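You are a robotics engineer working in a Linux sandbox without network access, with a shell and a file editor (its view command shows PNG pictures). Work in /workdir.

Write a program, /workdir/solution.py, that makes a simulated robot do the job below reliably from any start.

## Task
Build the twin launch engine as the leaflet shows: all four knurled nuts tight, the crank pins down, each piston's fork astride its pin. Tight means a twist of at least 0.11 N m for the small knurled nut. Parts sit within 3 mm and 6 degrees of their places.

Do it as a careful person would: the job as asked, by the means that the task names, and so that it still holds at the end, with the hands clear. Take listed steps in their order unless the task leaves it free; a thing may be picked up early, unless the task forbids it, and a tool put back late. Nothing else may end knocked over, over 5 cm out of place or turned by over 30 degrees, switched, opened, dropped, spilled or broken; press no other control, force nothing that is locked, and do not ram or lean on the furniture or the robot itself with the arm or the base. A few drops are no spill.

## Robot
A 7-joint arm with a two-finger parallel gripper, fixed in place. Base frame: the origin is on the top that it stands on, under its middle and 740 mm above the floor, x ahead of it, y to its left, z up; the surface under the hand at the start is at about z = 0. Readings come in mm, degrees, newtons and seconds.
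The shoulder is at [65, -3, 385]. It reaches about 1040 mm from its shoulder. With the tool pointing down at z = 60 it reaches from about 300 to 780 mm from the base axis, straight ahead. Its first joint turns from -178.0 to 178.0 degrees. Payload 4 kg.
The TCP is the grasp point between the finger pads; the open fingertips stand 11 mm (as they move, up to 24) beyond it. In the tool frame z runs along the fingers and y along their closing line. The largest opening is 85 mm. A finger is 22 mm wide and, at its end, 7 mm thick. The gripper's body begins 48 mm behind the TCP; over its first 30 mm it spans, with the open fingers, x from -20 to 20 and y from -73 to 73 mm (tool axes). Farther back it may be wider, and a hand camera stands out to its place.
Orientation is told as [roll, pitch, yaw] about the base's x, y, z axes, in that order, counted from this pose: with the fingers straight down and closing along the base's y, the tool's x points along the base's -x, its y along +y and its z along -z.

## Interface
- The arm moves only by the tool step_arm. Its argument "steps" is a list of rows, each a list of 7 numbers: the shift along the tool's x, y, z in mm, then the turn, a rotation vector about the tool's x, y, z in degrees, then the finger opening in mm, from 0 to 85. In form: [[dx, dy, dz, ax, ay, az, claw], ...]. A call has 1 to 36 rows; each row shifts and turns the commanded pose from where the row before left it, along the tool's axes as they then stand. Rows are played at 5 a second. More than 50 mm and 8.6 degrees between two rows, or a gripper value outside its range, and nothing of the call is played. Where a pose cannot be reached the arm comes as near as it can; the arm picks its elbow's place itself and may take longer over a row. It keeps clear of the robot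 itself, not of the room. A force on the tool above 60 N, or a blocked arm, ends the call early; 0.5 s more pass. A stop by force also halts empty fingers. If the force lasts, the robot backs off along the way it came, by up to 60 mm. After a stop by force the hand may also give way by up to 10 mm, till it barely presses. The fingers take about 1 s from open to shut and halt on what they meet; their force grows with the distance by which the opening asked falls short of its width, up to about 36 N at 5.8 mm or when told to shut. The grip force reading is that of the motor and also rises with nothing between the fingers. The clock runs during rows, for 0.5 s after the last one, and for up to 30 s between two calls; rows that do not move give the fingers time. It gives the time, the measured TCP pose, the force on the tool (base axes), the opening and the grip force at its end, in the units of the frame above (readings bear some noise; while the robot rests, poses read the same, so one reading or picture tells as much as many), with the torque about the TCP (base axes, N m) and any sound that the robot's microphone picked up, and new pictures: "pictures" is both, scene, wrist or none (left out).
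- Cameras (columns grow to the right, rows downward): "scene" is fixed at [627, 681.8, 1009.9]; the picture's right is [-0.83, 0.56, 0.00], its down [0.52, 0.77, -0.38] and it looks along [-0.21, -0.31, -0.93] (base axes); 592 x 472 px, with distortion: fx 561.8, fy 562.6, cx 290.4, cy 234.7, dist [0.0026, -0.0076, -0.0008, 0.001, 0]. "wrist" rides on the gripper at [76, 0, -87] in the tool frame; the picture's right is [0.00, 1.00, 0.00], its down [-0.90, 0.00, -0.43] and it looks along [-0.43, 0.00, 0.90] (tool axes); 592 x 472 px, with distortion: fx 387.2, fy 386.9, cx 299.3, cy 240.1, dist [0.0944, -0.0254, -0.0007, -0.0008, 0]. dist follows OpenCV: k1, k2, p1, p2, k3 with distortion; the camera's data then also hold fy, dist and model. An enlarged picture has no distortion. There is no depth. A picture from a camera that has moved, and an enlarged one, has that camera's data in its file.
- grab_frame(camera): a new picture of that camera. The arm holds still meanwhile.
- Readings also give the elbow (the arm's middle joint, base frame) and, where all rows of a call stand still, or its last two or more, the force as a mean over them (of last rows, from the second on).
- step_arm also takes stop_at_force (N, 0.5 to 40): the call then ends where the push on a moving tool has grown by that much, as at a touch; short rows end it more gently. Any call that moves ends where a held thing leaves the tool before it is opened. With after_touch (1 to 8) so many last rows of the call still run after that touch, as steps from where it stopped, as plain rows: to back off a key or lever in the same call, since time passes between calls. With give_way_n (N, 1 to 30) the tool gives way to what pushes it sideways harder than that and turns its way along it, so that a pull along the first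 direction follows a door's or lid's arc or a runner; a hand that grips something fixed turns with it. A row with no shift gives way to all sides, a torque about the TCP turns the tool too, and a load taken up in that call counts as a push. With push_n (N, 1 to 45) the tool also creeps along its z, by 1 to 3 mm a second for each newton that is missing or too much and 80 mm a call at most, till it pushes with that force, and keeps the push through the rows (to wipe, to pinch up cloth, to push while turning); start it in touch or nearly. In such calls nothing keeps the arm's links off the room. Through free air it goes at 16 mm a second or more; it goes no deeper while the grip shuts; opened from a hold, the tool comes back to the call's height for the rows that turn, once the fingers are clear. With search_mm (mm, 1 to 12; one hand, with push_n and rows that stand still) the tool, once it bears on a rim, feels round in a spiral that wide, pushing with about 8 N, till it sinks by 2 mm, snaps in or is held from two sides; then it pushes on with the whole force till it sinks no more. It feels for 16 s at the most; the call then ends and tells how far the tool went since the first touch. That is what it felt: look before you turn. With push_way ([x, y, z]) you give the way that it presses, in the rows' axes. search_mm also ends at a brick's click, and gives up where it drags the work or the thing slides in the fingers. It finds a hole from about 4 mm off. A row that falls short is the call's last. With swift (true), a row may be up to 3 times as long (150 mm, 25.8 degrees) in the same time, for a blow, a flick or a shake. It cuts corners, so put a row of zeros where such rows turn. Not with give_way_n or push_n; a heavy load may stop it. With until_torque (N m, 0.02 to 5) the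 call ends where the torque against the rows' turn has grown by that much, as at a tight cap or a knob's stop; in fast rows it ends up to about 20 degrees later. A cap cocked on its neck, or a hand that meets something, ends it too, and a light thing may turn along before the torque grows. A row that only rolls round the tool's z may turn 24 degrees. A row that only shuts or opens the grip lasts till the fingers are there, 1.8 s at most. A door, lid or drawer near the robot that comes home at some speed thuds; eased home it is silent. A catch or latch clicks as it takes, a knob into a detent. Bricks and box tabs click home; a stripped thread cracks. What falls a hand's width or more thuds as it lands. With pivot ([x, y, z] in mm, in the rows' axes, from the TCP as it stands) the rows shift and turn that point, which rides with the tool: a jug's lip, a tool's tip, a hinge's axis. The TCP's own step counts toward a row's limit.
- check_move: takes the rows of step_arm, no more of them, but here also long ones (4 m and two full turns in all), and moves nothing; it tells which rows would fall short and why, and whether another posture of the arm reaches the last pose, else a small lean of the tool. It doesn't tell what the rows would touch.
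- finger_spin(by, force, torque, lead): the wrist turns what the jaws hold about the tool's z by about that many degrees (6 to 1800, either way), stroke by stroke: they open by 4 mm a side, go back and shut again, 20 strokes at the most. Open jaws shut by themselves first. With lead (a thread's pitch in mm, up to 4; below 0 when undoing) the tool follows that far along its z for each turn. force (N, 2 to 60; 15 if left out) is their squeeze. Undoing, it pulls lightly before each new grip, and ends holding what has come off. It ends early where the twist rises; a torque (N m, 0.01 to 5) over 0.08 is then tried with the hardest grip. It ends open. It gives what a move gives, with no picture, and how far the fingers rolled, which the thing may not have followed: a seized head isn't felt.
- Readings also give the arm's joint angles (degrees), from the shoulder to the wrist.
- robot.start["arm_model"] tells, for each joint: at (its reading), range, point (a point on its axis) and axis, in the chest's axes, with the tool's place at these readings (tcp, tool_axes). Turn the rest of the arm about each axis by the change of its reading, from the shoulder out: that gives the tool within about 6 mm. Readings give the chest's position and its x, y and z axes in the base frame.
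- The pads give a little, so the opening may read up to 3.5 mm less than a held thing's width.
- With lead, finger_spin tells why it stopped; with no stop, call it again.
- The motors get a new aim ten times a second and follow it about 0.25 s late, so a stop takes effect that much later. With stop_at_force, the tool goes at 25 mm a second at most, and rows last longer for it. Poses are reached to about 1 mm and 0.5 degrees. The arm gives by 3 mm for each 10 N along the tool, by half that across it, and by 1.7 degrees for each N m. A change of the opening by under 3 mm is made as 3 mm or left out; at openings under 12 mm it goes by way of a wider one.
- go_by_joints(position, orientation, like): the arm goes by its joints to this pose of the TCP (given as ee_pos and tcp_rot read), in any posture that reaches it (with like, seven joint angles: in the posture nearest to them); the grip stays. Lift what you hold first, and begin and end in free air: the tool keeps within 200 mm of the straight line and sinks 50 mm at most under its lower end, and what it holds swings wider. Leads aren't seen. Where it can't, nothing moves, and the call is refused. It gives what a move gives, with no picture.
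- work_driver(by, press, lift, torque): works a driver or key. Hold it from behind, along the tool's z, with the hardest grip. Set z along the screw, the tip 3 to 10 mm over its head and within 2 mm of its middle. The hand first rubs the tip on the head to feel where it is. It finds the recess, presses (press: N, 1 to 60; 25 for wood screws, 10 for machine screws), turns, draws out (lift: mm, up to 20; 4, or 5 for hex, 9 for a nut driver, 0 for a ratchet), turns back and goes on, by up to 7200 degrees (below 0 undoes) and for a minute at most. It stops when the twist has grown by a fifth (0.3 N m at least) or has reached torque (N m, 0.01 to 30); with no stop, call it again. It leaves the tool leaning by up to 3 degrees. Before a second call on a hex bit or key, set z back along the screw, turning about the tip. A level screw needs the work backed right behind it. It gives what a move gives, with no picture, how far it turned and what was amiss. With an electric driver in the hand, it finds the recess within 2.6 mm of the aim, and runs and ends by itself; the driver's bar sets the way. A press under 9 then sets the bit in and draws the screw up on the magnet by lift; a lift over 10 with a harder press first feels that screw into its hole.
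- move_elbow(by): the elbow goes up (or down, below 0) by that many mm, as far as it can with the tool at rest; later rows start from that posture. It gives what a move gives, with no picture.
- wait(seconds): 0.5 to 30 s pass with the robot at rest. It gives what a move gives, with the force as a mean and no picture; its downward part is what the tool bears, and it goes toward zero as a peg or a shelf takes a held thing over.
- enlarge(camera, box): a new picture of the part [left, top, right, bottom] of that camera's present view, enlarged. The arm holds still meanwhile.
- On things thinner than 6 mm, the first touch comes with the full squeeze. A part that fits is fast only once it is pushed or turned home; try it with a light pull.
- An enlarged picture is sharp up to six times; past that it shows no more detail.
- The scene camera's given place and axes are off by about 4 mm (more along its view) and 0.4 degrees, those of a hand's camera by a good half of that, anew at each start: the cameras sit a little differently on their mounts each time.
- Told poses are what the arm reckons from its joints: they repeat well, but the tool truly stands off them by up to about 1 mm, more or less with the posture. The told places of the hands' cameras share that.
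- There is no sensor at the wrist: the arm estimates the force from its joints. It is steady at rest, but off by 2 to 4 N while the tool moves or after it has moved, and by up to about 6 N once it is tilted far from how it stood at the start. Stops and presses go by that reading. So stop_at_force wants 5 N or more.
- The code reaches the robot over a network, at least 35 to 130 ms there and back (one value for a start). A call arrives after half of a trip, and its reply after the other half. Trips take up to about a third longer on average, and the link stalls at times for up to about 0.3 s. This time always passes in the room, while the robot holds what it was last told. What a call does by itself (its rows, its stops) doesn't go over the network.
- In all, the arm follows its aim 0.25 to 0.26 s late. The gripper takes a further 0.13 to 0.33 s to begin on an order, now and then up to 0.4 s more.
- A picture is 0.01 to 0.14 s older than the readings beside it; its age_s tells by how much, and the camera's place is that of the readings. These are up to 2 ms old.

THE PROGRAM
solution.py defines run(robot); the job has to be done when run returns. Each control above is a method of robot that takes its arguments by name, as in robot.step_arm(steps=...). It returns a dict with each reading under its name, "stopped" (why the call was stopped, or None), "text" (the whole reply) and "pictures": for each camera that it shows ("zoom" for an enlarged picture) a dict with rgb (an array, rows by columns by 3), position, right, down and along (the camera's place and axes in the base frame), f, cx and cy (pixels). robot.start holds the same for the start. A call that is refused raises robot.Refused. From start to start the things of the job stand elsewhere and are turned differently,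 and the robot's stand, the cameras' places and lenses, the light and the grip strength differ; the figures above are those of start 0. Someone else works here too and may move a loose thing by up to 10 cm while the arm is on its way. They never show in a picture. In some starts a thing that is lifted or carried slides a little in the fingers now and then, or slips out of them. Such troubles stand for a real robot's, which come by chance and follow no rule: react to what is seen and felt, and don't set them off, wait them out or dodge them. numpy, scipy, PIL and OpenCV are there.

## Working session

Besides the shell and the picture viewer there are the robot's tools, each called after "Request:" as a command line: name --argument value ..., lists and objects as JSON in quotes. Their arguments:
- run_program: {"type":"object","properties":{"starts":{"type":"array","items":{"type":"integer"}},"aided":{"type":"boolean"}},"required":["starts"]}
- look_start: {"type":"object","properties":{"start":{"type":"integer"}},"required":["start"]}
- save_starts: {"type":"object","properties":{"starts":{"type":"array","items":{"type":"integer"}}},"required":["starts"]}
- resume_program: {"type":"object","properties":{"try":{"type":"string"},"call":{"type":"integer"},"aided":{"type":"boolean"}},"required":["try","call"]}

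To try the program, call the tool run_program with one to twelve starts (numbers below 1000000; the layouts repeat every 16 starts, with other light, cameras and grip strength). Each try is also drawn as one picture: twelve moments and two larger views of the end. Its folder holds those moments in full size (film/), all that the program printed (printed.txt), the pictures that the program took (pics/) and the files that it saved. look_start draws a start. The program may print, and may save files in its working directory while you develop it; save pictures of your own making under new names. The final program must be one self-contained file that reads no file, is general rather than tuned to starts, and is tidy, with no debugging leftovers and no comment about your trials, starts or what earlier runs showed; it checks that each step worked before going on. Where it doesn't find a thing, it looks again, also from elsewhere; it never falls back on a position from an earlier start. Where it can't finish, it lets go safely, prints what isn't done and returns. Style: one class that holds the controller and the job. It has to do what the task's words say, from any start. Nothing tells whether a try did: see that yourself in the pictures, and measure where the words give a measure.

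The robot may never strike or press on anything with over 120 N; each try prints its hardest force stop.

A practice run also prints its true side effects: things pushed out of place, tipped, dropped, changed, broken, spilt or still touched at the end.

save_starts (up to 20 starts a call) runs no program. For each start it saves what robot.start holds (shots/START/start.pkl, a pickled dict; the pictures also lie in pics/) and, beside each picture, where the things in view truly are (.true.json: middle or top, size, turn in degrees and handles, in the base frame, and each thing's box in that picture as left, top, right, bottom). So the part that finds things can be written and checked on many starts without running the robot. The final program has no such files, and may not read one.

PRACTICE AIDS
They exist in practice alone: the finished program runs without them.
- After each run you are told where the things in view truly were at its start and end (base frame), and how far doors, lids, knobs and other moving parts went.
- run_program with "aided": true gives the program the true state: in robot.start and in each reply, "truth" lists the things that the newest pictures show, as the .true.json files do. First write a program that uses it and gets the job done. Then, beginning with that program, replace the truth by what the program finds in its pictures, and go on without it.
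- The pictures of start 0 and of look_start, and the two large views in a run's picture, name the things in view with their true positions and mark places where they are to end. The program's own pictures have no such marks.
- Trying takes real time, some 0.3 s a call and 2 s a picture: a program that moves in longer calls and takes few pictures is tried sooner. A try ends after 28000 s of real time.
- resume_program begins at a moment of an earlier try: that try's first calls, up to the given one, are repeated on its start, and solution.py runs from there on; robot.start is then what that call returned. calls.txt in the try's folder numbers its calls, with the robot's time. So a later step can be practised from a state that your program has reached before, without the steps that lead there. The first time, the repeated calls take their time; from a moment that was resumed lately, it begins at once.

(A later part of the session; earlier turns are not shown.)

```bash
cd /workdir && cat src/30_sight.py src/35_search.py
```

```text
# ---------------------------------------------------------------- pictures

def make_view(picture, mount=np.eye(4)):
    """A picture with its camera's pose and the edge data that the fits use."""
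    left, _, right = np.linalg.svd(np.array([picture["right"], picture["down"], picture["along"]]).T)
    told = frame(picture["position"], left @ right)
    view = Record(rgb=picture["rgb"], told=told, pose=told @ mount, f=picture["f"], blockers=[],
                  centre=np.array([picture["cx"], picture["cy"]]), size=np.array(picture["rgb"].shape[1::-1]))
    smooth = cv2.GaussianBlur(np.sqrt(view.rgb.astype(np.float32) + 8), (0, 0), 0.9)
    gx, gy = cv2.Sobel(smooth, -1, 1, 0, scale=1 / 8), cv2.Sobel(smooth, -1, 0, 1, scale=1 / 8)
    view.tensor = np.dstack([(gx * gx - gy * gy).sum(2), 2 * (gx * gy).sum(2)])
    view.noise = max(0.04, float(np.sqrt(np.median((gx * gx + gy * gy).sum(2)))))
    view.gaps = view.tints = None
    return view


def project(view, points):
    local = within(view.pose, points)
    return local[..., :2] / np.maximum(local[..., 2:], 1.0) * view.f + view.centre


def inside(view, pixels, border=3):
    half = (view.size - 1) / 2
    return (np.abs(pixels[..., 0] - half[0]) < half[0] - border) & (np.abs(pixels[..., 1] - half[1]) < half[1] - border)


def pixels_per_mm(view, point):
    return view.f / length(point - view.pose[:3, 3])


def on_level(view, pixels, height):
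    """Where the rays through pixels meet a level plane."""
    ways = np.insert((np.asarray(pixels) - view.centre) / view.f, 2, 1, -1) @ view.pose[:3, :3].T
    return view.pose[:3, 3] + ways * (height - view.pose[2, 3]) / np.minimum(ways[..., 2:], -0.05)


def edge_gaps(view):
    """For eight edge directions, each pixel's distance from the nearest such edge."""
    if view.gaps is None:
        strength = np.sqrt(length(view.tensor)) / view.noise
        normal = np.arctan2(view.tensor[..., 1], view.tensor[..., 0]) / 2
        dx, dy = [(50 * strength * f(normal)).astype(np.int16) for f in (np.cos, np.sin)]
        edges = cv2.Canny(dx, dy, 140, 230, L2gradient=True) > 0
        bins = [edges & (np.cos(2 * (normal - k * np.pi / 8)) > 0.65) for k in range(8)]
        view.gaps = np.stack([np.minimum(4 * cv2.distanceTransform(np.uint8(~b), cv2.DIST_L2, 3), 255)
                              for b in bins]).astype(np.uint8)
    return view.gaps


def blocked(view, points, blockers, swell=0.0):
    """Which points are hidden from the camera by the given things or the view's own blockers."""
    result = np.zeros(len(points), bool)
    eye = view.pose[:3, 3]
    for thing, extra in [(t, swell) for t in blockers] + [(t, swell + 1) for t in view.blockers]:
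        result |= hidden(thing.shape, within(thing.pose, points), within(thing.pose, eye), extra)
    return result


def seen_edges(view, shape, pose, blockers, spacing=0.0):
    """The points, directions and spacing of the shape's edges that this view can show."""
    spacing = max(spacing, 2 / pixels_per_mm(view, carry(pose, shape.middle)))
    every = int(spacing / shape.step) | 1
    points, ways, shows = outline(shape, within(pose, view.pose[:3, 3]), every)
    points, ways = carry(pose, points[shows]), ways[shows[0]] @ pose[:3, :3].T
    shows = inside(view, project(view, points))
    shows[shows] = ~blocked(view, points[shows], blockers)
    return points[shows], ways[shows], shape.step * every


def find_edges(view, points, ways, spacing, reach):
    """Looks across each model edge, up to about reach mm, for the picture's three likeliest edges.

    Gives their offsets in mm and strengths, and the way in space that the offsets measure.
    """
    local = within(view.pose, points)
    scale = view.f / np.maximum(local[:, 2], 1.0)
    pixels = project(view, points)
    along = (project(view, points + 0.1 * ways) - pixels) * 10
    normal = unit(along)[:, ::-1] * (-1, 1)
    reach = max(reach * np.median(scale), 1.5)
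    steps = np.arange(-int(1.6 * reach) - 2, int(1.6 * reach) + 3)
    at = (pixels[:, None] + steps[:, None] * normal[:, None]).astype(np.float32)
    tensor = cv2.remap(view.tensor, at[..., 0], at[..., 1], cv2.INTER_LINEAR)
    nx, ny = normal[:, :1], normal[:, 1:]
    edge = np.sqrt(np.maximum(tensor[..., 0] * (nx * nx - ny * ny) + tensor[..., 1] * 2 * nx * ny, 0))
    before, here, after = edge[:, :-2], edge[:, 1:-1], edge[:, 2:]
    offset = steps[1:-1] + np.clip((before - after) / np.minimum(2 * (before - 2 * here + after), -1e-9), -0.5, 0.5)
    contrast = np.maximum(here - 1.5 * view.noise, 0) * ((here >= before) & (here > after))
    strength = contrast / (contrast + 0.25)
    best = np.arange(len(points))[:, None], np.argsort(-strength / (1 + (offset / reach) ** 2), 1)[:, :3]
    across = np.c_[normal, -(normal * local[:, :2]).sum(1) / np.maximum(local[:, 2], 1.0)] @ view.pose[:3, :3].T
    return Record(offset=offset[best] / scale[:, None], strength=strength[best], across=across,
                  extent=spacing * np.minimum(length(along) / scale, 1), blur=np.hypot(0.25, 0.7 / scale))


def best_step(rows, found, prior, strayed, reach):
    """The change of the unknowns that lays most model edges on found ones, tried from many sides.

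    Each row tells how an edge point moves across its edge with the unknowns.
    """
    offset, strength, extent, blur = (np.concatenate([getattr(f, name) for f in found])
                                      for name in ("offset", "strength", "extent", "blur"))
    scatter = np.linalg.inv(rows.T @ (rows * extent[:, None]) / (extent.sum() + 1) * 5 / reach ** 2 + prior)
    steps = np.random.default_rng(0).normal(size=(1 if reach < 0.5 else 16, len(prior)))
    steps = steps @ np.linalg.cholesky(scatter).T * (np.arange(len(steps)) > 0)[:, None]
    for width in reach * np.array([0.6, 0.45, 0.35, 0.25, 0.2, 0.15, 0.15]):
        miss = offset - (steps @ rows.T)[..., None]
        match = strength / (1 + miss ** 2 / (2 * blur ** 2 + width ** 2)[:, None]) ** 2
        share = match ** 3
        miss, match = (miss * share).sum(2) / (share.sum(2) + 1e-30), match.max(2)
        weight = match * extent / blur ** 2
        normal = (rows.T * weight[:, None]) @ rows + prior
        pull = (weight * miss) @ rows - (steps + strayed) @ prior
        steps = steps + np.linalg.solve(normal, pull[..., None])[..., 0]
    best = np.argmax(match @ extent - 0.25 * ((steps + strayed) @ prior * (steps + strayed)).sum(1))
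    return Record(step=steps[best], score=match[best] @ extent / (extent.sum() + 10), extent=extent.sum())


def leeway(position, tilt, axes=np.eye(3)):
    """A prior for fit(): how far (mm, degrees) a pose may stray along and about the given axes."""
    spreads = np.r_[np.broadcast_to(position, 3), np.radians(np.broadcast_to(tilt, 3))]
    both = np.kron(np.eye(2), axes)
    return both @ np.diag(spreads ** -2.0) @ both.T


FREE, LEVEL = leeway(10, 30), leeway(10, (0.02, 0.02, 30))
COARSE, FINE = (4, 2, 1, 0.4), (1.5, 0.8, 0.4)


def view_slack(view, point, calibrate):
    """A prior for a view's own shift. It is looser along the view, where a small error of size tells much."""
    way = point - view.pose[:3, 3]
    along = np.outer(unit(way), unit(way))
    return (np.eye(3) - along) / 0.5 ** 2 + along / (0.5 if calibrate else 0.008 * length(way)) ** 2


def fit(views, shape, start, blockers=(), prior=FREE, reaches=FINE, calibrate=False):
    """Moves a shape till its edges lie on the pictures' edges.

    Each of several views may be shifted a little, since the arm stands off its told poses.
    To calibrate, the hand camera's seat on its mount is fitted too.
    """
    common = 12 if calibrate else 6
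    slack = [view_slack(view, start[:3, 3], calibrate) for view in views if len(views) > 1]
    prior = block_diag(prior, *[leeway(2, 0.23)] * calibrate, *slack)
    unknowns = np.zeros(len(prior))
    result = Record(score=0.0, extent=0.0)
    for reach in reaches:
        pose, rows, found = nudged(start, unknowns[:6]), [], []
        for number, view in enumerate(views):
            own = slice(common + 3 * number, common + 3 * number + 3)
            if calibrate:
                view.pose = view.told @ nudged(np.eye(4), unknowns[6:12])
            points, ways, spacing = seen_edges(view, shape, shift(*unknowns[own]) @ pose if slack else pose,
                                               blockers, reach * (1 + calibrate))
            if len(points):
                found.append(find_edges(view, points, ways, spacing, reach))
                across = found[-1].across
                local = across @ view.pose[:3, :3]
                rows.append(np.zeros((len(points), len(unknowns))))
                rows[-1][:, :6] = np.c_[across, np.cross(points - pose[:3, 3], across)]
                if calibrate:
                    rows[-1][:, 6:12] = -np.c_[local, np.cross(within(view.pose, points), local)]
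                if slack:
                    rows[-1][:, own] = across
        if rows:
            result = best_step(np.vstack(rows), found, prior, unknowns, reach)
            unknowns += result.step
    result.pose = nudged(start, unknowns[:6])
    result.mount = nudged(np.eye(4), unknowns[6:12]) if calibrate else None
    return result


def sweep(views, shape, poses, offsets, tolerance, budget=120):
    """Rough edge score of every pose at every offset from it: an array, poses by offsets."""
    poses = np.asarray(poses)
    total, count = np.zeros((len(poses), len(offsets))), np.full((len(poses), 1), 0.3 * budget)
    every = max(1, (len(shape.edges) + len(shape.flanks)) // (2 * budget))
    middle = carry(poses[0], shape.middle)
    for view in views:
        gaps, scale = edge_gaps(view), pixels_per_mm(view, middle)
        worth = np.exp(-0.5 * (np.arange(256) / (4 * max(tolerance * scale, 1))) ** 2).astype(np.float32)
        moves = np.round(project(view, middle + offsets) - project(view, middle)).astype(int) @ (1, view.size[0])
        points, ways, shows = outline(shape, [within(p, view.pose[:3, 3]) for p in poses], every)
        points = points @ poses[:, :3, :3].transpose(0, 2, 1) + poses[:, None, :3, 3]
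        pixels = project(view, points)
        along = project(view, points + ways @ poses[:, :3, :3].transpose(0, 2, 1)) - pixels
        bins = np.round(np.arctan2(along[..., 0], -along[..., 1]) * 8 / np.pi).astype(int) % 8
        places = np.round(pixels).astype(int) @ (1, view.size[0]) + bins * view.size.prod()
        weights = np.float32(length(along) / scale * shows * inside(view, pixels))
        count += weights.sum(1, keepdims=True)
        for number, weight in enumerate(weights):
            used = weight > 0
            total[number] += weight[used] @ worth.take(gaps.take(places[number, used, None] + moves, mode="clip"))
    return total / count


def best_of(scores, poses, offsets, count):
    """The best offset of each of the count best poses."""
    return [shift(*offsets[scores[k].argmax()]) @ poses[k] for k in np.argsort(-scores.max(1))[:count]]


def red_patches(view, height):
    """The middles of the picture's maroon patches on a level plane, the largest first."""
    red, green, blue = np.moveaxis(cv2.blur(view.rgb, (3, 3)).astype(float), 2, 0)
    labels, count = ndimage.label(ndimage.binary_closing((red > 1.7 * green + 8) & (red > 1.5 * blue), iterations=2))
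    patches = []
    for number in range(1, count + 1):
        pixels = np.argwhere(labels == number)[:, ::-1]
        middle = on_level(view, pixels.mean(0), height)
        patches.append((len(pixels) / pixels_per_mm(view, middle) ** 2, middle))
    return [middle for area, middle in sorted(patches, key=lambda patch: -patch[0]) if area > 1500]



# ---------------------------------------------------------------- searching

CELL = 2.0
AREA = np.arange(-600, 601, CELL), np.arange(-222, 351, CELL)


def colours_at(view, points):
    """The picture's colours at points in space, and which of the points are in it."""
    pixels = project(view, points)
    at = np.clip(np.round(pixels), 0, view.size - 1).astype(int)
    return view.rgb[at[..., 1], at[..., 0]].astype(np.float32) + 4, inside(view, pixels)


def find_leaflet(views, kit):
    """The leaflet's pose: the one with paper just inside its border and the green mat outside."""
    borders = [carry(LEAFLET_SLOPE, np.vstack([grid(spread(200, 25), [-gap], [0]),
                                               grid([-213 - gap, 213 + gap], np.arange(10, 200, 20), [0])]))
               for gap in (8, -8)]
    best = np.array([0, 220, 0])
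    for reach, step in (((180, 90, 36), (9, 6, 2)), ((10, 8, 3), (2, 2, 0.5))):
        trials = best + grid(*[np.arange(-r, r + 0.1, s) for r, s in zip(reach, step)])
        axes = Rotation.from_euler("z", trials[:, 2:], degrees=True).as_matrix().transpose(0, 2, 1)
        outer, inner = (carry(kit, border @ axes + trials[:, None] * (1, 1, 0)) for border in borders)
        score = 0
        for view in views:
            (outside, shown), (paper, also) = colours_at(view, outer), colours_at(view, inner)
            contrast = np.log(paper / outside)
            greener = np.minimum(contrast[..., 0] - contrast[..., 1], contrast[..., 0] / 2)
            score += (np.clip(greener / 0.1, -1, 1) * (shown & also)).sum(1)
        best = trials[score >= score.max() - 1].mean(0)
    return kit @ shift(*best[:2], 0) @ turn(Z, best[2])


def wood_colour(views, kit):
    points = carry(kit, grid(np.arange(-350, 351, 10), np.arange(-180, -60, 10), [BOARD_TOP]))
    return np.median(np.vstack([colours[shown] for colours, shown in (colours_at(v, points) for v in views)]), 0)


def tints(colours, wood):
    """How much yellower and how much redder than the board's wood the colours are."""
    red, green, blue = np.moveaxis(np.log(colours / wood), -1, 0)
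    return green - blue, red - green


def colour_match(views, shape, pose, blockers, wood):
    """How well the pictures bear out the colours of a shape at a pose, from 0 to 1."""
    looks = {"brass": lambda yellow, red: np.minimum(yellow / 0.25, 3 - red / 0.2),
             "red": lambda yellow, red: red / 0.4,
             "stave": lambda yellow, red: red / 0.2,
             "steel": lambda yellow, red: np.minimum(2 - yellow / 0.2, 3 - np.abs(red) / 0.15)}
    agreed = {colour: [] for colour in looks}
    for view in views:
        points = carry(pose, shape.skin)
        colours, shown = colours_at(view, points)
        shown &= ~hidden(shape, shape.skin, within(pose, view.pose[:3, 3])) & ~blocked(view, points, blockers)
        for colour, look in looks.items():
            agreed[colour] += list(np.clip(look(*tints(colours[shown & (shape.colours == colour)], wood)), 0, 1))
    return min([np.mean(values) for values in agreed.values() if len(values) > 12], default=0.5)


def loose_edges(view, things):
    """The picture's strong edges that belong to none of the known things, and where these hide it."""
    edges = np.uint8(length(view.tensor) > max(0.5, 5 * view.noise) ** 2)
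    cover = np.zeros_like(edges)
    for thing in [*things, *view.blockers]:
        scale = min(pixels_per_mm(view, carry(thing.pose, thing.shape.middle)), view.f / view.pose[2, 3] * 1.3)
        solids = thing.shape.solids
        if thing.kind in ("board", "bed"):
            solids = [solid for solid in solids if solid.colour == "label"]
            for pixel in project(view, seen_edges(view, thing.shape, thing.pose, ())[0]).astype(int):
                cv2.circle(edges, pixel, int(2.5 * scale + 1), 0, -1)
        for solid in solids:
            points = carry(thing.pose, solid_edges(solid, solid.half[:2].max() / 3)[0])
            points = points[within(view.pose, points)[:, 2] > 10]
            if len(points):
                hull = cv2.convexHull(np.clip(project(view, points), -9000, 9000).astype(np.int32))
                margin = 8 if thing.kind in ("hand", "leaflet", "stand") else 2.2
                cv2.polylines(cover, [hull], True, 1, int(2 * margin * scale) + 1)
                cv2.fillConvexPoly(cover, hull, 1)
    return edges * (1 - cover), cover


def chart(views, things, kit, wood):
    """Maps of the work area: unexplained edges that all views show, what none shows, and the cloth."""
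    cells = carry(kit, grid(*AREA, [18]))
    least, total, yellow, seen = np.ones(len(cells)), *np.zeros((3, len(cells)))
    for view in views:
        pixels = project(view, cells)
        shown = np.flatnonzero(inside(view, pixels))
        if len(shown):
            edges, cover = loose_edges(view, things)
            column, row = pixels[shown].astype(int).T
            blur = 3.5 * pixels_per_mm(view, cells[shown].mean(0))
            density, covered = (cv2.GaussianBlur(np.float32(layer), (0, 0), blur)[row, column]
                                for layer in (edges, cover))
            shown, density = shown[covered < 0.4], density[covered < 0.4] * blur / 8
            least[shown] = np.minimum(least[shown], density)
            total[shown] += density
            yellow[shown] += tints(colours_at(view, cells[shown] - 12 * Z)[0], wood)[0]
            seen[shown] += 1
    least, total, yellow, seen = (layer.reshape(len(AREA[0]), -1) for layer in (least, total, yellow, seen))
    busy = np.sqrt(least * total / np.maximum(seen, 1))
    labels, _ = ndimage.label(ndimage.binary_opening(yellow > 0.3 * seen, np.ones((7, 7))))
    cloth = (labels > 0) & (np.bincount(labels.ravel())[labels] * CELL ** 2 > 5000)
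    busy[ndimage.binary_dilation(ndimage.binary_fill_holes(cloth), iterations=3)] = 0
    return Record(busy=busy - ndimage.grey_opening(busy, (int(220 / CELL), 1)), unseen=seen == 0, cloth=cloth)


def cell_of(points):
    return tuple(np.clip(np.round((points[..., k] - AREA[k][0]) / CELL), 0, len(AREA[k]) - 1).astype(int)
                 for k in (0, 1))


def spots_in(busy):
    """The places, in the kit's frame, where the map shows something."""
    smooth = ndimage.gaussian_filter(busy, 2.5)
    cells, spots = grid(*AREA, [0]), np.zeros((0, 3))
    for number in sorted(np.flatnonzero(smooth > 0.075), key=lambda n: -smooth.flat[n]):
        if (length(spots - cells[number]) > 21).all():
            spots = np.vstack([spots, cells[number]])
    return spots


@lru_cache(None)
def attitudes(kind, odd):
    """How a part may lie, plainly or also oddly: poses with its middle over the origin and its foot at 0."""
    part, shape = PARTS[kind], SHAPES[kind]
    lengthwise = frame((0, 0, 0), np.roll(np.eye(3), -part.axis, 0)) if part.axis != 1 else turn(Z, -90)
    poses = []
    for pitch, roll in itertools.product(*part.lies_oddly) if odd else part.lies:
        span = 180 if part.ends_alike and pitch == 0 and roll % 180 == 0 else 360
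        reach = shape.radius * (np.cos(np.radians(pitch)) if part.round else 1)
        for yaw in np.linspace(0, span, int(np.radians(span) * reach / 4.5) + 1, endpoint=False):
            pose = turn(Z, yaw) @ turn(Y, -pitch) @ turn(X, roll) @ lengthwise @ shift(*-shape.middle)
            poses.append(shift(0, 0, -carry(pose, shape.edges)[:, 2].min()) @ pose)
    return np.array(poses)


def best_views(views, point, things, count):
    """The views that show a place, the most unlike ones first."""
    around = point + grid([-12, 12], [-12, 12], [0])
    rated = [(view, (inside(view, project(view, around), 12) & ~blocked(view, around, things)).mean())
             for view in views if inside(view, project(view, point))]
    chosen = []
    while rated and len(chosen) < count:
        ways = [unit(view.pose[:3, 3] - point) for view in chosen]
        worth = [share * min([length(unit(view.pose[:3, 3] - point) - way) + 0.05 for way in ways] + [0.5])
                 for view, share in rated]
        chosen.append(rated.pop(int(np.argmax(worth)))[0])
    return chosen


def likely_poses(views, kind, spot, area, things, kit, odd):
    """The poses of a part near a spot that a quick look favours, each with its rough score.

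    With a map of the area, only those are tried that cover what it shows.
    """
    shape, poses = SHAPES[kind], attitudes(kind, odd)
    cells = grid(*[np.arange(-21, 22, 3.0 if shape.radius > 20 else 2.0)] * 2, [0])
    cells = cells[length(cells) < (22 if area else 10)]
    fits = np.ones((len(cells), len(poses)), bool)
    if area:
        marks = shape.edges[np.argsort(shape.edges[:, PARTS[kind].axis], kind="stable")]
        marks = 0.2 * shape.middle + 0.8 * marks[np.linspace(0, len(marks) - 1, 14).astype(int)]
        marks = marks @ poses[:, :3, :3].transpose(0, 2, 1) + poses[:, None, :3, 3]
        strides = len(AREA[1]), 1
        at = np.round(marks[..., :2] / CELL).astype(int) @ strides + np.dot(strides, cell_of(spot + cells))[:, None, None]
        filled = np.minimum(area.busy / 0.06, 1).astype(np.float32)
        fits = ((filled.take(at, mode="clip").mean(2) > 0.45)
                & (np.maximum(filled, area.unseen).take(at, mode="clip").mean(2) > 0.82))
    if not fits.any():
        return []
    ground = height_under(things, carry(kit, spot + grid([-20, 0, 20], [-20, 0, 20], [0])))
    levels = np.linspace(ground.min(), ground.max(), 1 + int((np.ptp(ground) + 3) / (6 if odd else 12)))
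    offsets = np.vstack([cells[fits.any(1)] + level * Z for level in levels]) @ kit[:3, :3].T
    poses = kit @ shift(*spot) @ poses[fits.any(0)]
    scores = sweep(best_views(views, carry(kit, spot + 20 * Z), things, 3), shape, poses, offsets, 1.6, 50)
    return list(zip(np.sort(scores.max(1))[::-1], best_of(scores, poses, offsets, 3 if area else 5)))


def height_under(things, points):
    """The height of the board, bed or mat at the points."""
    heights = np.zeros(len(points))
    for thing in things:
        for solid in thing.shape.solids[:2] if thing.kind in ("board", "bed") else ():
            local = within(thing.pose @ solid.pose, points)
            over = (np.abs(local[:, :2]) < solid.half[:2]).all(1)
            heights[over] = np.maximum(heights[over], solid.pose[2, 3] + solid.half[2])
    return heights


def judge(views, shape, pose, things, wood, prior, reaches):
    """A fit, with its worth by edges and colours."""
    found = fit(views, shape, pose, things, prior, reaches)
    found.colour = colour_match(views, shape, found.pose, things, wood)
    found.worth = found.score * min(1.0, 0.45 + found.colour)
    return found
```

```bash
cd /workdir && cat src/50_arm.py src/60_find.py
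```

```text
class EngineBuilder:
    """The controller and the job."""

    def __init__(self, robot):
        self.robot = robot
        self.take_in(robot.start)
        self.aim = self.tool
        self.claw = FULL_OPENING
        self.mount = np.eye(4)
        self.kit = self.bed = self.wood = self.held = self.grasp = self.width = None
        self.things = [self.new_thing("stand", np.eye(4))]
        self.last_seen = None
        self.former, self.decoys = [], []
        self.engine_lost = False

    @staticmethod
    def new_thing(kind, pose, shape=None):
        return Record(kind=kind, shape=shape or SHAPES[kind], pose=pose, seat=None, failures=0)

    def others(self, thing):
        return [other for other in self.things if other is not thing and other is not self.held]

    def loose(self, kind=None):
        return [t for t in self.things if t.kind in PARTS and t.seat is None and kind in (None, t.kind)]

    def fitted(self, kind):
        return [t for t in self.things if t.kind == kind and (t.seat or kind == "bed")]

    # ------------------------------------------------------------ the arm

    def take_in(self, reply):
        self.reply = reply
        axes = Rotation.from_euler("xyz", reply["tcp_rot"], degrees=True).as_matrix()
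        self.tool = frame(reply["ee_pos"], axes) @ FINGERS_DOWN
        self.joints = np.array(reply["joint angles"], float)
        self.opening = float(reply["opening"])

    def call(self, control, **arguments):
        """Calls a control of the robot. Losing the held part interrupts whatever was going on."""
        self.take_in(getattr(self.robot, control)(**arguments))
        if self.reply["stopped"]:
            self.aim = self.tool
        if self.held:
            self.held.pose = self.tool @ self.grasp
            if "left the tool" in self.reply["text"] or not self.grip_holds():
                log("  slip", self.opening, self.reply["finger_force"], within(self.kit, self.held.pose[:3, 3]))
                self.lose(self.held, "slipped out of the fingers")
        return self.reply

    def grip_holds(self):
        return -4.5 < self.opening - self.width < 3

    def rows_to(self, goal, stride):
        """Rows of step_arm for a straight move, and where they end: shifts go by tenths of a mm."""
        start = pose = self.aim
        way, swing = goal[:3, 3] - start[:3, 3], turn_vector(start[:3, :3].T @ goal[:3, :3])
        count = int(max(1, np.ceil(length(way) / stride), np.ceil(length(swing) / min(8, 1 + stride / 3))))
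        rows = []
        for share in np.linspace(0, 1, count + 1)[1:]:
            step = np.round(within(pose, start[:3, 3] + share * way), 1)
            twist = np.round(turn_vector(pose[:3, :3].T @ (start @ turn(swing, share))[:3, :3]), 2)
            rows.append([*step.tolist(), *twist.tolist(), self.claw])
            pose = pose @ shift(*step) @ turn(twist, 1)
        return rows, pose

    def move(self, goal, stride=20, **options):
        """Moves the tool straight to a pose. Tells whether it got there without a stop."""
        rows, end = self.rows_to(goal, stride)
        for first in range(0, len(rows), 36):
            reply = self.call("step_arm", steps=rows[first:first + 36], **options)
            if reply["stopped"] or "out of reach" in reply["text"]:
                self.aim = self.tool
                return False
        self.aim = end
        return True

    def set_claw(self, opening):
        self.claw = float(np.clip(opening, 0, FULL_OPENING))
        self.call("step_arm", steps=[[0, 0, 0, 0, 0, 0, self.claw]] * 3)

    def hand(self, tool):
        return self.new_thing("hand", tool, hand_shape(round(self.opening)))

    # ------------------------------------------------------------ room to move

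    def room(self, points, skip=None, most=40.0):
        """Each point's distance from the mat and the known things."""
        result = np.minimum(points[:, 2], most)
        low, high = points.min(0) - most, points.max(0) + most
        for thing in self.others(skip):
            middle = carry(thing.pose, thing.shape.middle)
            if length(np.clip(middle, low, high) - middle) < thing.shape.radius:
                local = within(thing.pose, points)
                near = np.flatnonzero(solid_distance(thing.shape.bounds, local) < result)
                if len(near):
                    result[near] = np.minimum(result[near], distance(thing.shape, local[near]))
        return result

    def hand_room(self, tool, opening, skip=None):
        shape = hand_shape(round(opening))
        return (self.room(carry(tool, shape.probes), skip, 20.0) - shape.room).min()

    def arm_room(self, joints):
        elbow, wrist, tool = arm_links(joints)
        spine = np.vstack([np.linspace(elbow, wrist, 8), np.linspace(wrist, carry(tool, -230 * Z), 3)])
        return self.room(spine, most=80.0).min() - 50

    def posture(self, tool):
        """The cost and the joint angles of the handiest posture for a pose, or None."""
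        return next((found for found in postures(tool) if self.arm_room(found[1]) > 5), None)

    def load_points(self):
        """Points on the hand and on what it holds, in the tool's frame."""
        points = hand_shape(round(self.opening)).probes[::3]
        return np.vstack([points, carry(self.grasp, self.held.shape.points[::4])]) if self.held else points

    def line_is_clear(self, start, goal):
        """Whether a straight move keeps clear, or at least comes no nearer to things than its ends."""
        points, way = self.load_points(), goal[:3, 3] - start[:3, 3]
        rooms = [self.room(carry(start, points) + share * way, most=8.0).min()
                 for share in np.linspace(0, 1, 2 + int(length(way) / 15))]
        return min(rooms) > min(5, rooms[0] - 0.5, rooms[-1] - 0.5)

    def swing_is_clear(self, start, first, last):
        """Whether hand, load and arm keep well clear on a joint move from a tool pose."""
        points, origin = self.load_points(), arm_links(first)[2][:3, 3]
        floor = 95 if length(arm_links(last)[2][:3, 3] - origin) > 90 else 30
        for share in np.linspace(0, 1, 4 + int(np.abs(last - first).max() / 5)):
            joints = first + share * (last - first)
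            placed = carry(arm_links(joints)[2], points) + (start[:3, 3] - origin) * (1 - share)
            if placed[:, 2].min() < floor or self.room(placed, most=16.0).min() < 15 or self.arm_room(joints) < 0:
                return False
        return True

    def swing(self, goal, joints):
        angles = Rotation.from_matrix((goal @ FINGERS_DOWN)[:3, :3]).as_euler("xyz", degrees=True)
        try:
            reply = self.call("go_by_joints", position=goal[:3, 3].tolist(), orientation=angles.tolist(),
                              like=joints.tolist())
        except self.robot.Refused:
            return False
        if not reply["stopped"]:
            self.aim = goal
        return not reply["stopped"]

    def raised(self, tool, height):
        """The pose lifted to a height, and drawn in or out as far as the arm needs for that."""
        if tool[2, 3] > height - 5:
            return tool
        inward = unit((SHOULDER - tool[:3, 3]) * (1, 1, 0))
        for drawn in (0, 30, -30, 60, -60, 100, 150):
            lifted = shift(*(drawn * inward + (height - tool[2, 3]) * Z)) @ tool
            if postures(lifted) and self.line_is_clear(tool, lifted):
                return lifted
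        return tool

    def travel(self, goal):
        """Takes the tool to a pose in free air: up as far as needed, across, and down."""
        final = self.posture(goal)
        for height in (0, 120, 150, 180, 210, 250, 290, 340, 400, 480) if final else ():
            up, over = self.raised(self.aim, height), self.raised(goal, height)
            first, last = (min((q for _, q in postures(tool)), key=lambda q: length(q - near), default=near)
                           for tool, near in ((up, self.joints), (over, final[1])))
            if self.swing_is_clear(up, self.joints if up is self.aim else first, last):
                if up is not self.aim and not self.move(up):
                    return False
                if self.swing(over, last):
                    return over is goal or self.move(goal)
                if self.reply["stopped"]:
                    return False
        return False

    # ------------------------------------------------------------ looking

    def snap(self, points=None, camera="wrist"):
        """An enlarged picture that holds the points, or the camera's whole view."""
        lens = self.robot.start["pictures"][camera]
        size = np.array(lens["rgb"].shape[1::-1])
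        low, high = np.zeros(2), size
        if points is not None:
            eye = Record(pose=self.tool @ CAMERA @ self.mount, f=lens["f"], centre=np.array([lens["cx"], lens["cy"]]))
            pixels = np.clip(project(eye, points), 0, size)
            half = size / 2 * np.clip(((np.ptp(pixels, axis=0) + 16) / size).max(), 1 / 6, 1)
            middle = np.clip((pixels.min(0) + pixels.max(0)) / 2, half, size - half)
            low, high = middle - half, middle + half
        picture = self.robot.enlarge(camera=camera, box=[int(edge) for edge in (*low, *high)])["pictures"]["zoom"]
        if camera != "wrist":
            return make_view(picture)
        view = make_view(picture, self.mount)
        view.tool = view.told @ inverse(CAMERA)
        view.blockers = [self.hand(view.tool)]
        return view

    def snap_thing(self, thing, margin=5.0):
        """A picture of a thing, taken once the arm has come to rest."""
        self.call("wait", seconds=0.5)
        points = carry(thing.pose, thing.shape.edges)
        return self.snap(np.vstack([points + margin * side * way for side in BOTH for way in (X, Y)]))

    def eye_poses(self, eye, target, yaws=range(0, 360, 30)):
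        """Tool poses, with their costs, that have the camera at a place and the target in its clear view."""
        outward = unit((eye - SHOULDER) * (1, 1, 0))
        for lean, yaw in itertools.product((0, 15, -15, 30, 45), yaws):
            camera = frame(eye, (turn(np.cross(outward, Z), lean) @ turn(Z, yaw) @ FINGERS_DOWN @ CAMERA)[:3, :3])
            right, down, along = within(camera, target)
            if along > 0 and abs(right) < 0.3 * along and -0.3 * along < down < 0.15 * along:
                yield abs(lean) / 40 + np.hypot(right, down) / along, camera @ inverse(CAMERA)

    def go_to_best(self, options):
        """Travels to the handiest of some tool poses, each given with a cost of its own."""
        rated = []
        for cost, tool in sorted(options, key=lambda option: option[0]):
            reached = self.posture(tool)
            if reached and self.hand_room(tool, self.opening) > 12:
                rated.append((cost + reached[0] + np.abs(reached[1] - self.joints).max() / 300, tool))
            if len(rated) > 12:
                break
        return any(self.travel(tool) for _, tool in sorted(rated, key=lambda option: option[0])[:3])

    def look_from(self, eye, target, yaws=range(0, 360, 30)):
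        return self.go_to_best(self.eye_poses(eye, target, yaws))

    def look_at(self, points, far, earlier=(), skip=None):
        """Brings the camera to where it sees the points well, and from a side unlike the earlier views'."""
        target, options = points.mean(0), []
        points = points[::1 + len(points) // 40]
        for slant, heading, extra in itertools.product((22, 38, 8), range(0, 360, 30), (0, 70)):
            way = carry(turn(Z, heading) @ turn(Y, slant), Z)
            eye = target + (far + extra) * way
            unseen = blocked(Record(pose=shift(*eye), blockers=[]), points, self.others(skip)).mean()
            like = sum(max(0, 1 - angle_between(way, unit(view.pose[:3, 3] - target)) / 45) for view in earlier)
            options += [(cost + 5 * unseen + 5 * like + extra / 100 + abs(slant - 25) / 40, tool)
                        for cost, tool in self.eye_poses(eye, target, [heading + 180, heading + 90, heading - 90, heading])]
        return self.go_to_best(options)

    # ------------------------------------------------------------ finding the kit

    def spot_kit(self, view):
        """The kit's rough pose if this picture shows it."""
        whole = make_shape(SHAPES["bed"].solids[:5] + SHAPES["board"].solids + SHAPES["rests"].solids, 3.0)
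        offsets = grid(*[np.arange(-48, 49, 4)] * 2, [0])
        found = []
        for middle in red_patches(view, 40)[:3]:
            poses = [shift(*middle[:2], 0) @ turn(Z, yaw) for yaw in range(0, 360, 2)]
            for pose in best_of(sweep([view], whole, poses, offsets, 4, 250), poses, offsets, 3):
                found.append(fit([view], whole, pose, prior=leeway((20, 20, 1), (0.02, 0.02, 5)), reaches=(8, 5, 3)))
        best = max(found, key=lambda result: result.score, default=None)
        return best.pose if best and best.score > 0.33 else None

    def find_kit(self):
        """Finds the engine bed, and calibrates the hand camera on it."""
        self.move(self.raised(self.aim, 400))
        scene = self.snap(camera="scene")
        pose = self.spot_kit(scene)
        for heading in (15, 50, -20, 80, -50):
            place = turn(Z, heading)
            if pose is None and self.look_from(carry(place, [420, 0, 560]), carry(place, [520, 0, 0])):
                pose = self.spot_kit(self.snap())
        if pose is None:
            raise RuntimeError("the engine bed was not found")
        self.place_kit(pose, [scene])
        bed, views, target = SHAPES["bed"], [], carry(pose, 50 * Z)
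        for yaw, height in zip(np.arange(0, 360, 60), (225, 340) * 3):
            if self.look_from(target + carry(turn(Z, yaw), [-0.4 * height, 0, height]), target, [yaw]):
                views.append(self.snap_thing(self.bed))
        level = leeway((10, 10, 0.01), (0.01, 0.01, 2))
        rough = max((fit(views, bed, shift(x, y, -pose[2, 3]) @ pose, prior=level, reaches=(6, 5))
                     for x, y in grid([-7, 0, 7], [-7, 0, 7])), key=lambda result: result.score)
        found = fit(views, bed, rough.pose, (), leeway((4, 4, 0.3), (0.005, 0.005, 1.2)), (5, 4, 3, 2, 1, 0.4), True)
        log("kit", found.score, found.pose[:3, 3], found.mount[:3, 3], turn_vector(found.mount[:3, :3]))
        if found.score < 0.3:
            raise RuntimeError("the engine bed could not be measured")
        self.mount = found.mount
        self.place_kit(found.pose, [scene, self.snap(camera="scene")])

    def place_kit(self, pose, views):
        """Enters the kit, with its tall parts in their holders till they have been looked for."""
        self.kit = pose
        self.things[1:] = [self.new_thing(kind, pose) for kind in ("bed", "board", "rests")]
        self.bed = self.things[1]
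        self.things.append(self.new_thing("leaflet", find_leaflet(views, pose)))
        self.things += [self.new_thing(kind, pose @ shift(*at)) for kind, at in STOWED]

    # ------------------------------------------------------------ finding the parts

    def overview(self):
        """Pictures that show every place of the work area from at least two sides."""
        views, stations = [], np.arange(-380, 381, 190)
        for side, stations in ((70, stations), (-130, stations[::-1])):
            for station in stations:
                target = carry(self.kit, [station, -10, 0])
                wanted = carry(self.kit, [station, side, 450])
                inward = unit((SHOULDER - wanted) * (1, 1, 0))
                if any(self.look_from(wanted + drawn * inward, target) for drawn in (0, 50, -50, 100, 160)):
                    views += [self.snap(carry(self.kit, grid([station - 115, station + 115], across, [0, 40])))
                              for across in ([-240, 0], [-10, 230])]
        return views

    def views_around(self, place, half=140):
        """Pictures of the surroundings of a place from three sides."""
        views = []
        for _ in range(3):
            if self.look_at(place * (1, 1, 0) + grid([-40, 40], [-40, 40], [20]), 2.8 * half, views):
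                views += [self.snap(place * (1, 1, 0) + grid([-8 * a, half * a], [-8 * b, half * b], [0, 40]))
                          for a in BOTH for b in BOTH]
        return views

    def missing(self):
        counts = {kind: part.count - sum(t.kind == kind for t in self.things) for kind, part in PARTS.items()}
        return {kind: count for kind, count in counts.items() if count > 0}

    def forget(self, thing):
        self.things = [other for other in self.things if other is not thing]

    def lose(self, thing, how):
        """Gives up what is known of a part's place, and interrupts whatever was going on."""
        self.forget(thing)
        self.held, self.last_seen = None, thing.pose[:3, 3]
        raise InterruptedError(f"the {thing.kind} {how}")

    def roll_call(self, views):
        """Forgets the loose parts that are no longer where the pictures should show them."""
        for thing in self.loose():
            shown = best_views(views, carry(thing.pose, thing.shape.middle), self.others(thing), 3)
            if shown and thing is not self.held:
                found = judge(shown, thing.shape, thing.pose, self.others(thing), self.wood, leeway(1.5, 2), (2.5, 1))
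                if found.extent > 4 * thing.shape.radius and (found.worth < 0.17 or found.colour < 0.2):
                    log("gone", thing.kind, found.score, found.colour, found.extent)
                    self.forget(thing)

    def search(self, views):
        """Looks for the missing parts in the pictures, the large ones first."""
        self.roll_call(views)
        area = chart(views, self.things, self.kit, self.wood)
        if area.cloth.sum() > 3000 and not any(thing.kind == "cloth" for thing in self.things):
            low, high = np.percentile(grid(*AREA)[area.cloth.ravel()], (6, 94), axis=0)
            folds = make_shape([box("cloth", (low[0], high[0]), (low[1], high[1]), (0, 20))], 8.0)
            self.things.append(self.new_thing("cloth", self.kit, folds))
        for odd, least in ((False, 0.36), (True, 0.33), (True, 0.2)):
            for kind, count in self.missing().items():
                for found in self.candidates(views, area, kind, odd):
                    if count and found.worth > least and self.can_lie(SHAPES[kind], found.pose):
                        log("found", kind, within(self.kit, found.middle), lean_of(kind, found.pose), found.score, found.colour)
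                        self.things.append(self.new_thing(kind, found.pose))
                        taken = np.zeros_like(area.unseen)
                        taken[cell_of(within(self.kit, carry(found.pose, SHAPES[kind].points)))] = True
                        taken = ndimage.binary_dilation(taken, iterations=3)
                        area.busy[taken], area.unseen[taken], count = 0, True, count - 1

    def can_lie(self, shape, pose, skip=None):
        """Whether a part could rest so: over the table, on something, and in nothing."""
        points = carry(pose, shape.points[::2])
        rooms, middle = self.room(points, skip, 9.0), carry(pose, shape.middle)
        apart = all((distance(other.shape, within(other.pose, points)) < 1).mean() < 0.1 for other in self.loose()
                    if other is not skip and length(other.pose[:3, 3] - middle) < 200)
        return apart and within(self.kit, middle)[1] > AREA[1][0] and rooms.min() < 7 and np.percentile(rooms, 10) > -3

    def candidates(self, views, area, kind, odd):
        """The poses at which the pictures may show a kind of part, the best first."""
        shape, results = SHAPES[kind], []
        known = [thing for thing in self.others(None) if thing.kind != "cloth"]
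        guesses = [(0.7, thing.pose) for thing in self.former[-3:] if thing.kind == kind]
        for spot, oddly in itertools.product(spots_in(area.busy), {False, odd}):
            guesses += likely_poses(views, kind, spot, area, known, self.kit, oddly)
        tried = []
        for rough, pose in sorted(guesses, key=lambda guess: -guess[0]):
            middle = carry(pose, shape.middle)
            if rough > 0.42 and len(tried) < 4 * PARTS[kind].count + 10 and sum(length(middle - m) < 10 for m in tried) < 2 + odd:
                tried.append(middle)
                found = judge(best_views(views, middle, known, 4), shape, pose, known, self.wood,
                              leeway(4, 10), (3, 1.5, 0.8))
                found.middle = carry(found.pose, shape.middle)
                found.worth *= 0.7 ** sum(length(found.middle - place) < 10 for place in self.decoys)
                if found.colour > 0.25:
                    results.append(found)
        return sorted(results, key=lambda result: -result.worth)

    def survey(self):
        views = self.overview()
        if self.wood is None:
            self.wood = wood_colour(views, self.kit)
        self.search(views)

    def look_for_missing(self):
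        """Searches around where a part was last seen, then everywhere, while one is unaccounted for."""
        place, self.last_seen = self.last_seen, None
        self.move(self.raised(self.aim, self.aim[2, 3] + 30))
        self.set_claw(FULL_OPENING)
        if place is not None:
            self.search(self.views_around(place))
        if self.missing():
            self.survey()

    def measure(self, thing, views):
        """The best fit of a loose part near its known place, in its known attitude or another one."""
        shape, others = thing.shape, self.others(thing)
        middle = carry(thing.pose, shape.middle)
        turns = [turn(thing.pose[:3, 0], roll) for roll in (-40, 40, 180)] if thing.kind == "crank" else []
        if shape.radius < 40:
            turns = [turn(thing.pose[:3, 1], 180)] + [turn(way, 18 * side) for way in (X, Y) for side in BOTH]
        starts = [shift(*middle) @ turned @ shift(*-middle) @ thing.pose for turned in [np.eye(4), *turns]]
        fits = [judge(views, shape, start, others, self.wood, leeway(4, 12), COARSE) for start in starts]
        if max(found.worth for found in fits) < 0.47:
            spot = within(self.kit, middle) * (1, 1, 0)
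            fits += [judge(views, shape, start, others, self.wood, leeway(4, 12), COARSE) for odd in (False, True)
                     for _, start in likely_poses(views, thing.kind, spot, None, others, self.kit, odd)]
        log("  measure", [round(f.worth, 2) for f in fits])
        best = max(fits, key=lambda found: found.worth)
        level = squared(thing.kind, best.pose)
        if level is not None:
            level = judge(views, shape, level, others, self.wood, LEVEL, FINE)
            best = level if level.worth > 0.92 * best.worth else best
        return best

    def close_views(self, thing):
        """Close pictures of a part from two sides."""
        views, points = [], carry(thing.pose, thing.shape.points)
        for _ in range(2):
            if self.look_at(points, 165 + thing.shape.radius, views, thing):
                views.append(self.snap_thing(thing, 9))
        return views

    def inspect(self, thing):
        """Measures a loose part by a close look."""
        views = self.close_views(thing)
        found = self.measure(thing, views)
        log("inspect", thing.kind, len(views), within(self.kit, found.pose[:3, 3]), lean_of(thing.kind, found.pose), found.score, found.colour, misfit(thing.kind, found.pose, thing.pose))
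        if found.worth < 0.3 or not self.can_lie(thing.shape, found.pose, thing):
            self.decoys.append(carry(thing.pose, thing.shape.middle))
            self.lose(thing, "is no longer where it was")
        thing.pose = found.pose
        self.former.append(self.new_thing(thing.kind, thing.pose))
```

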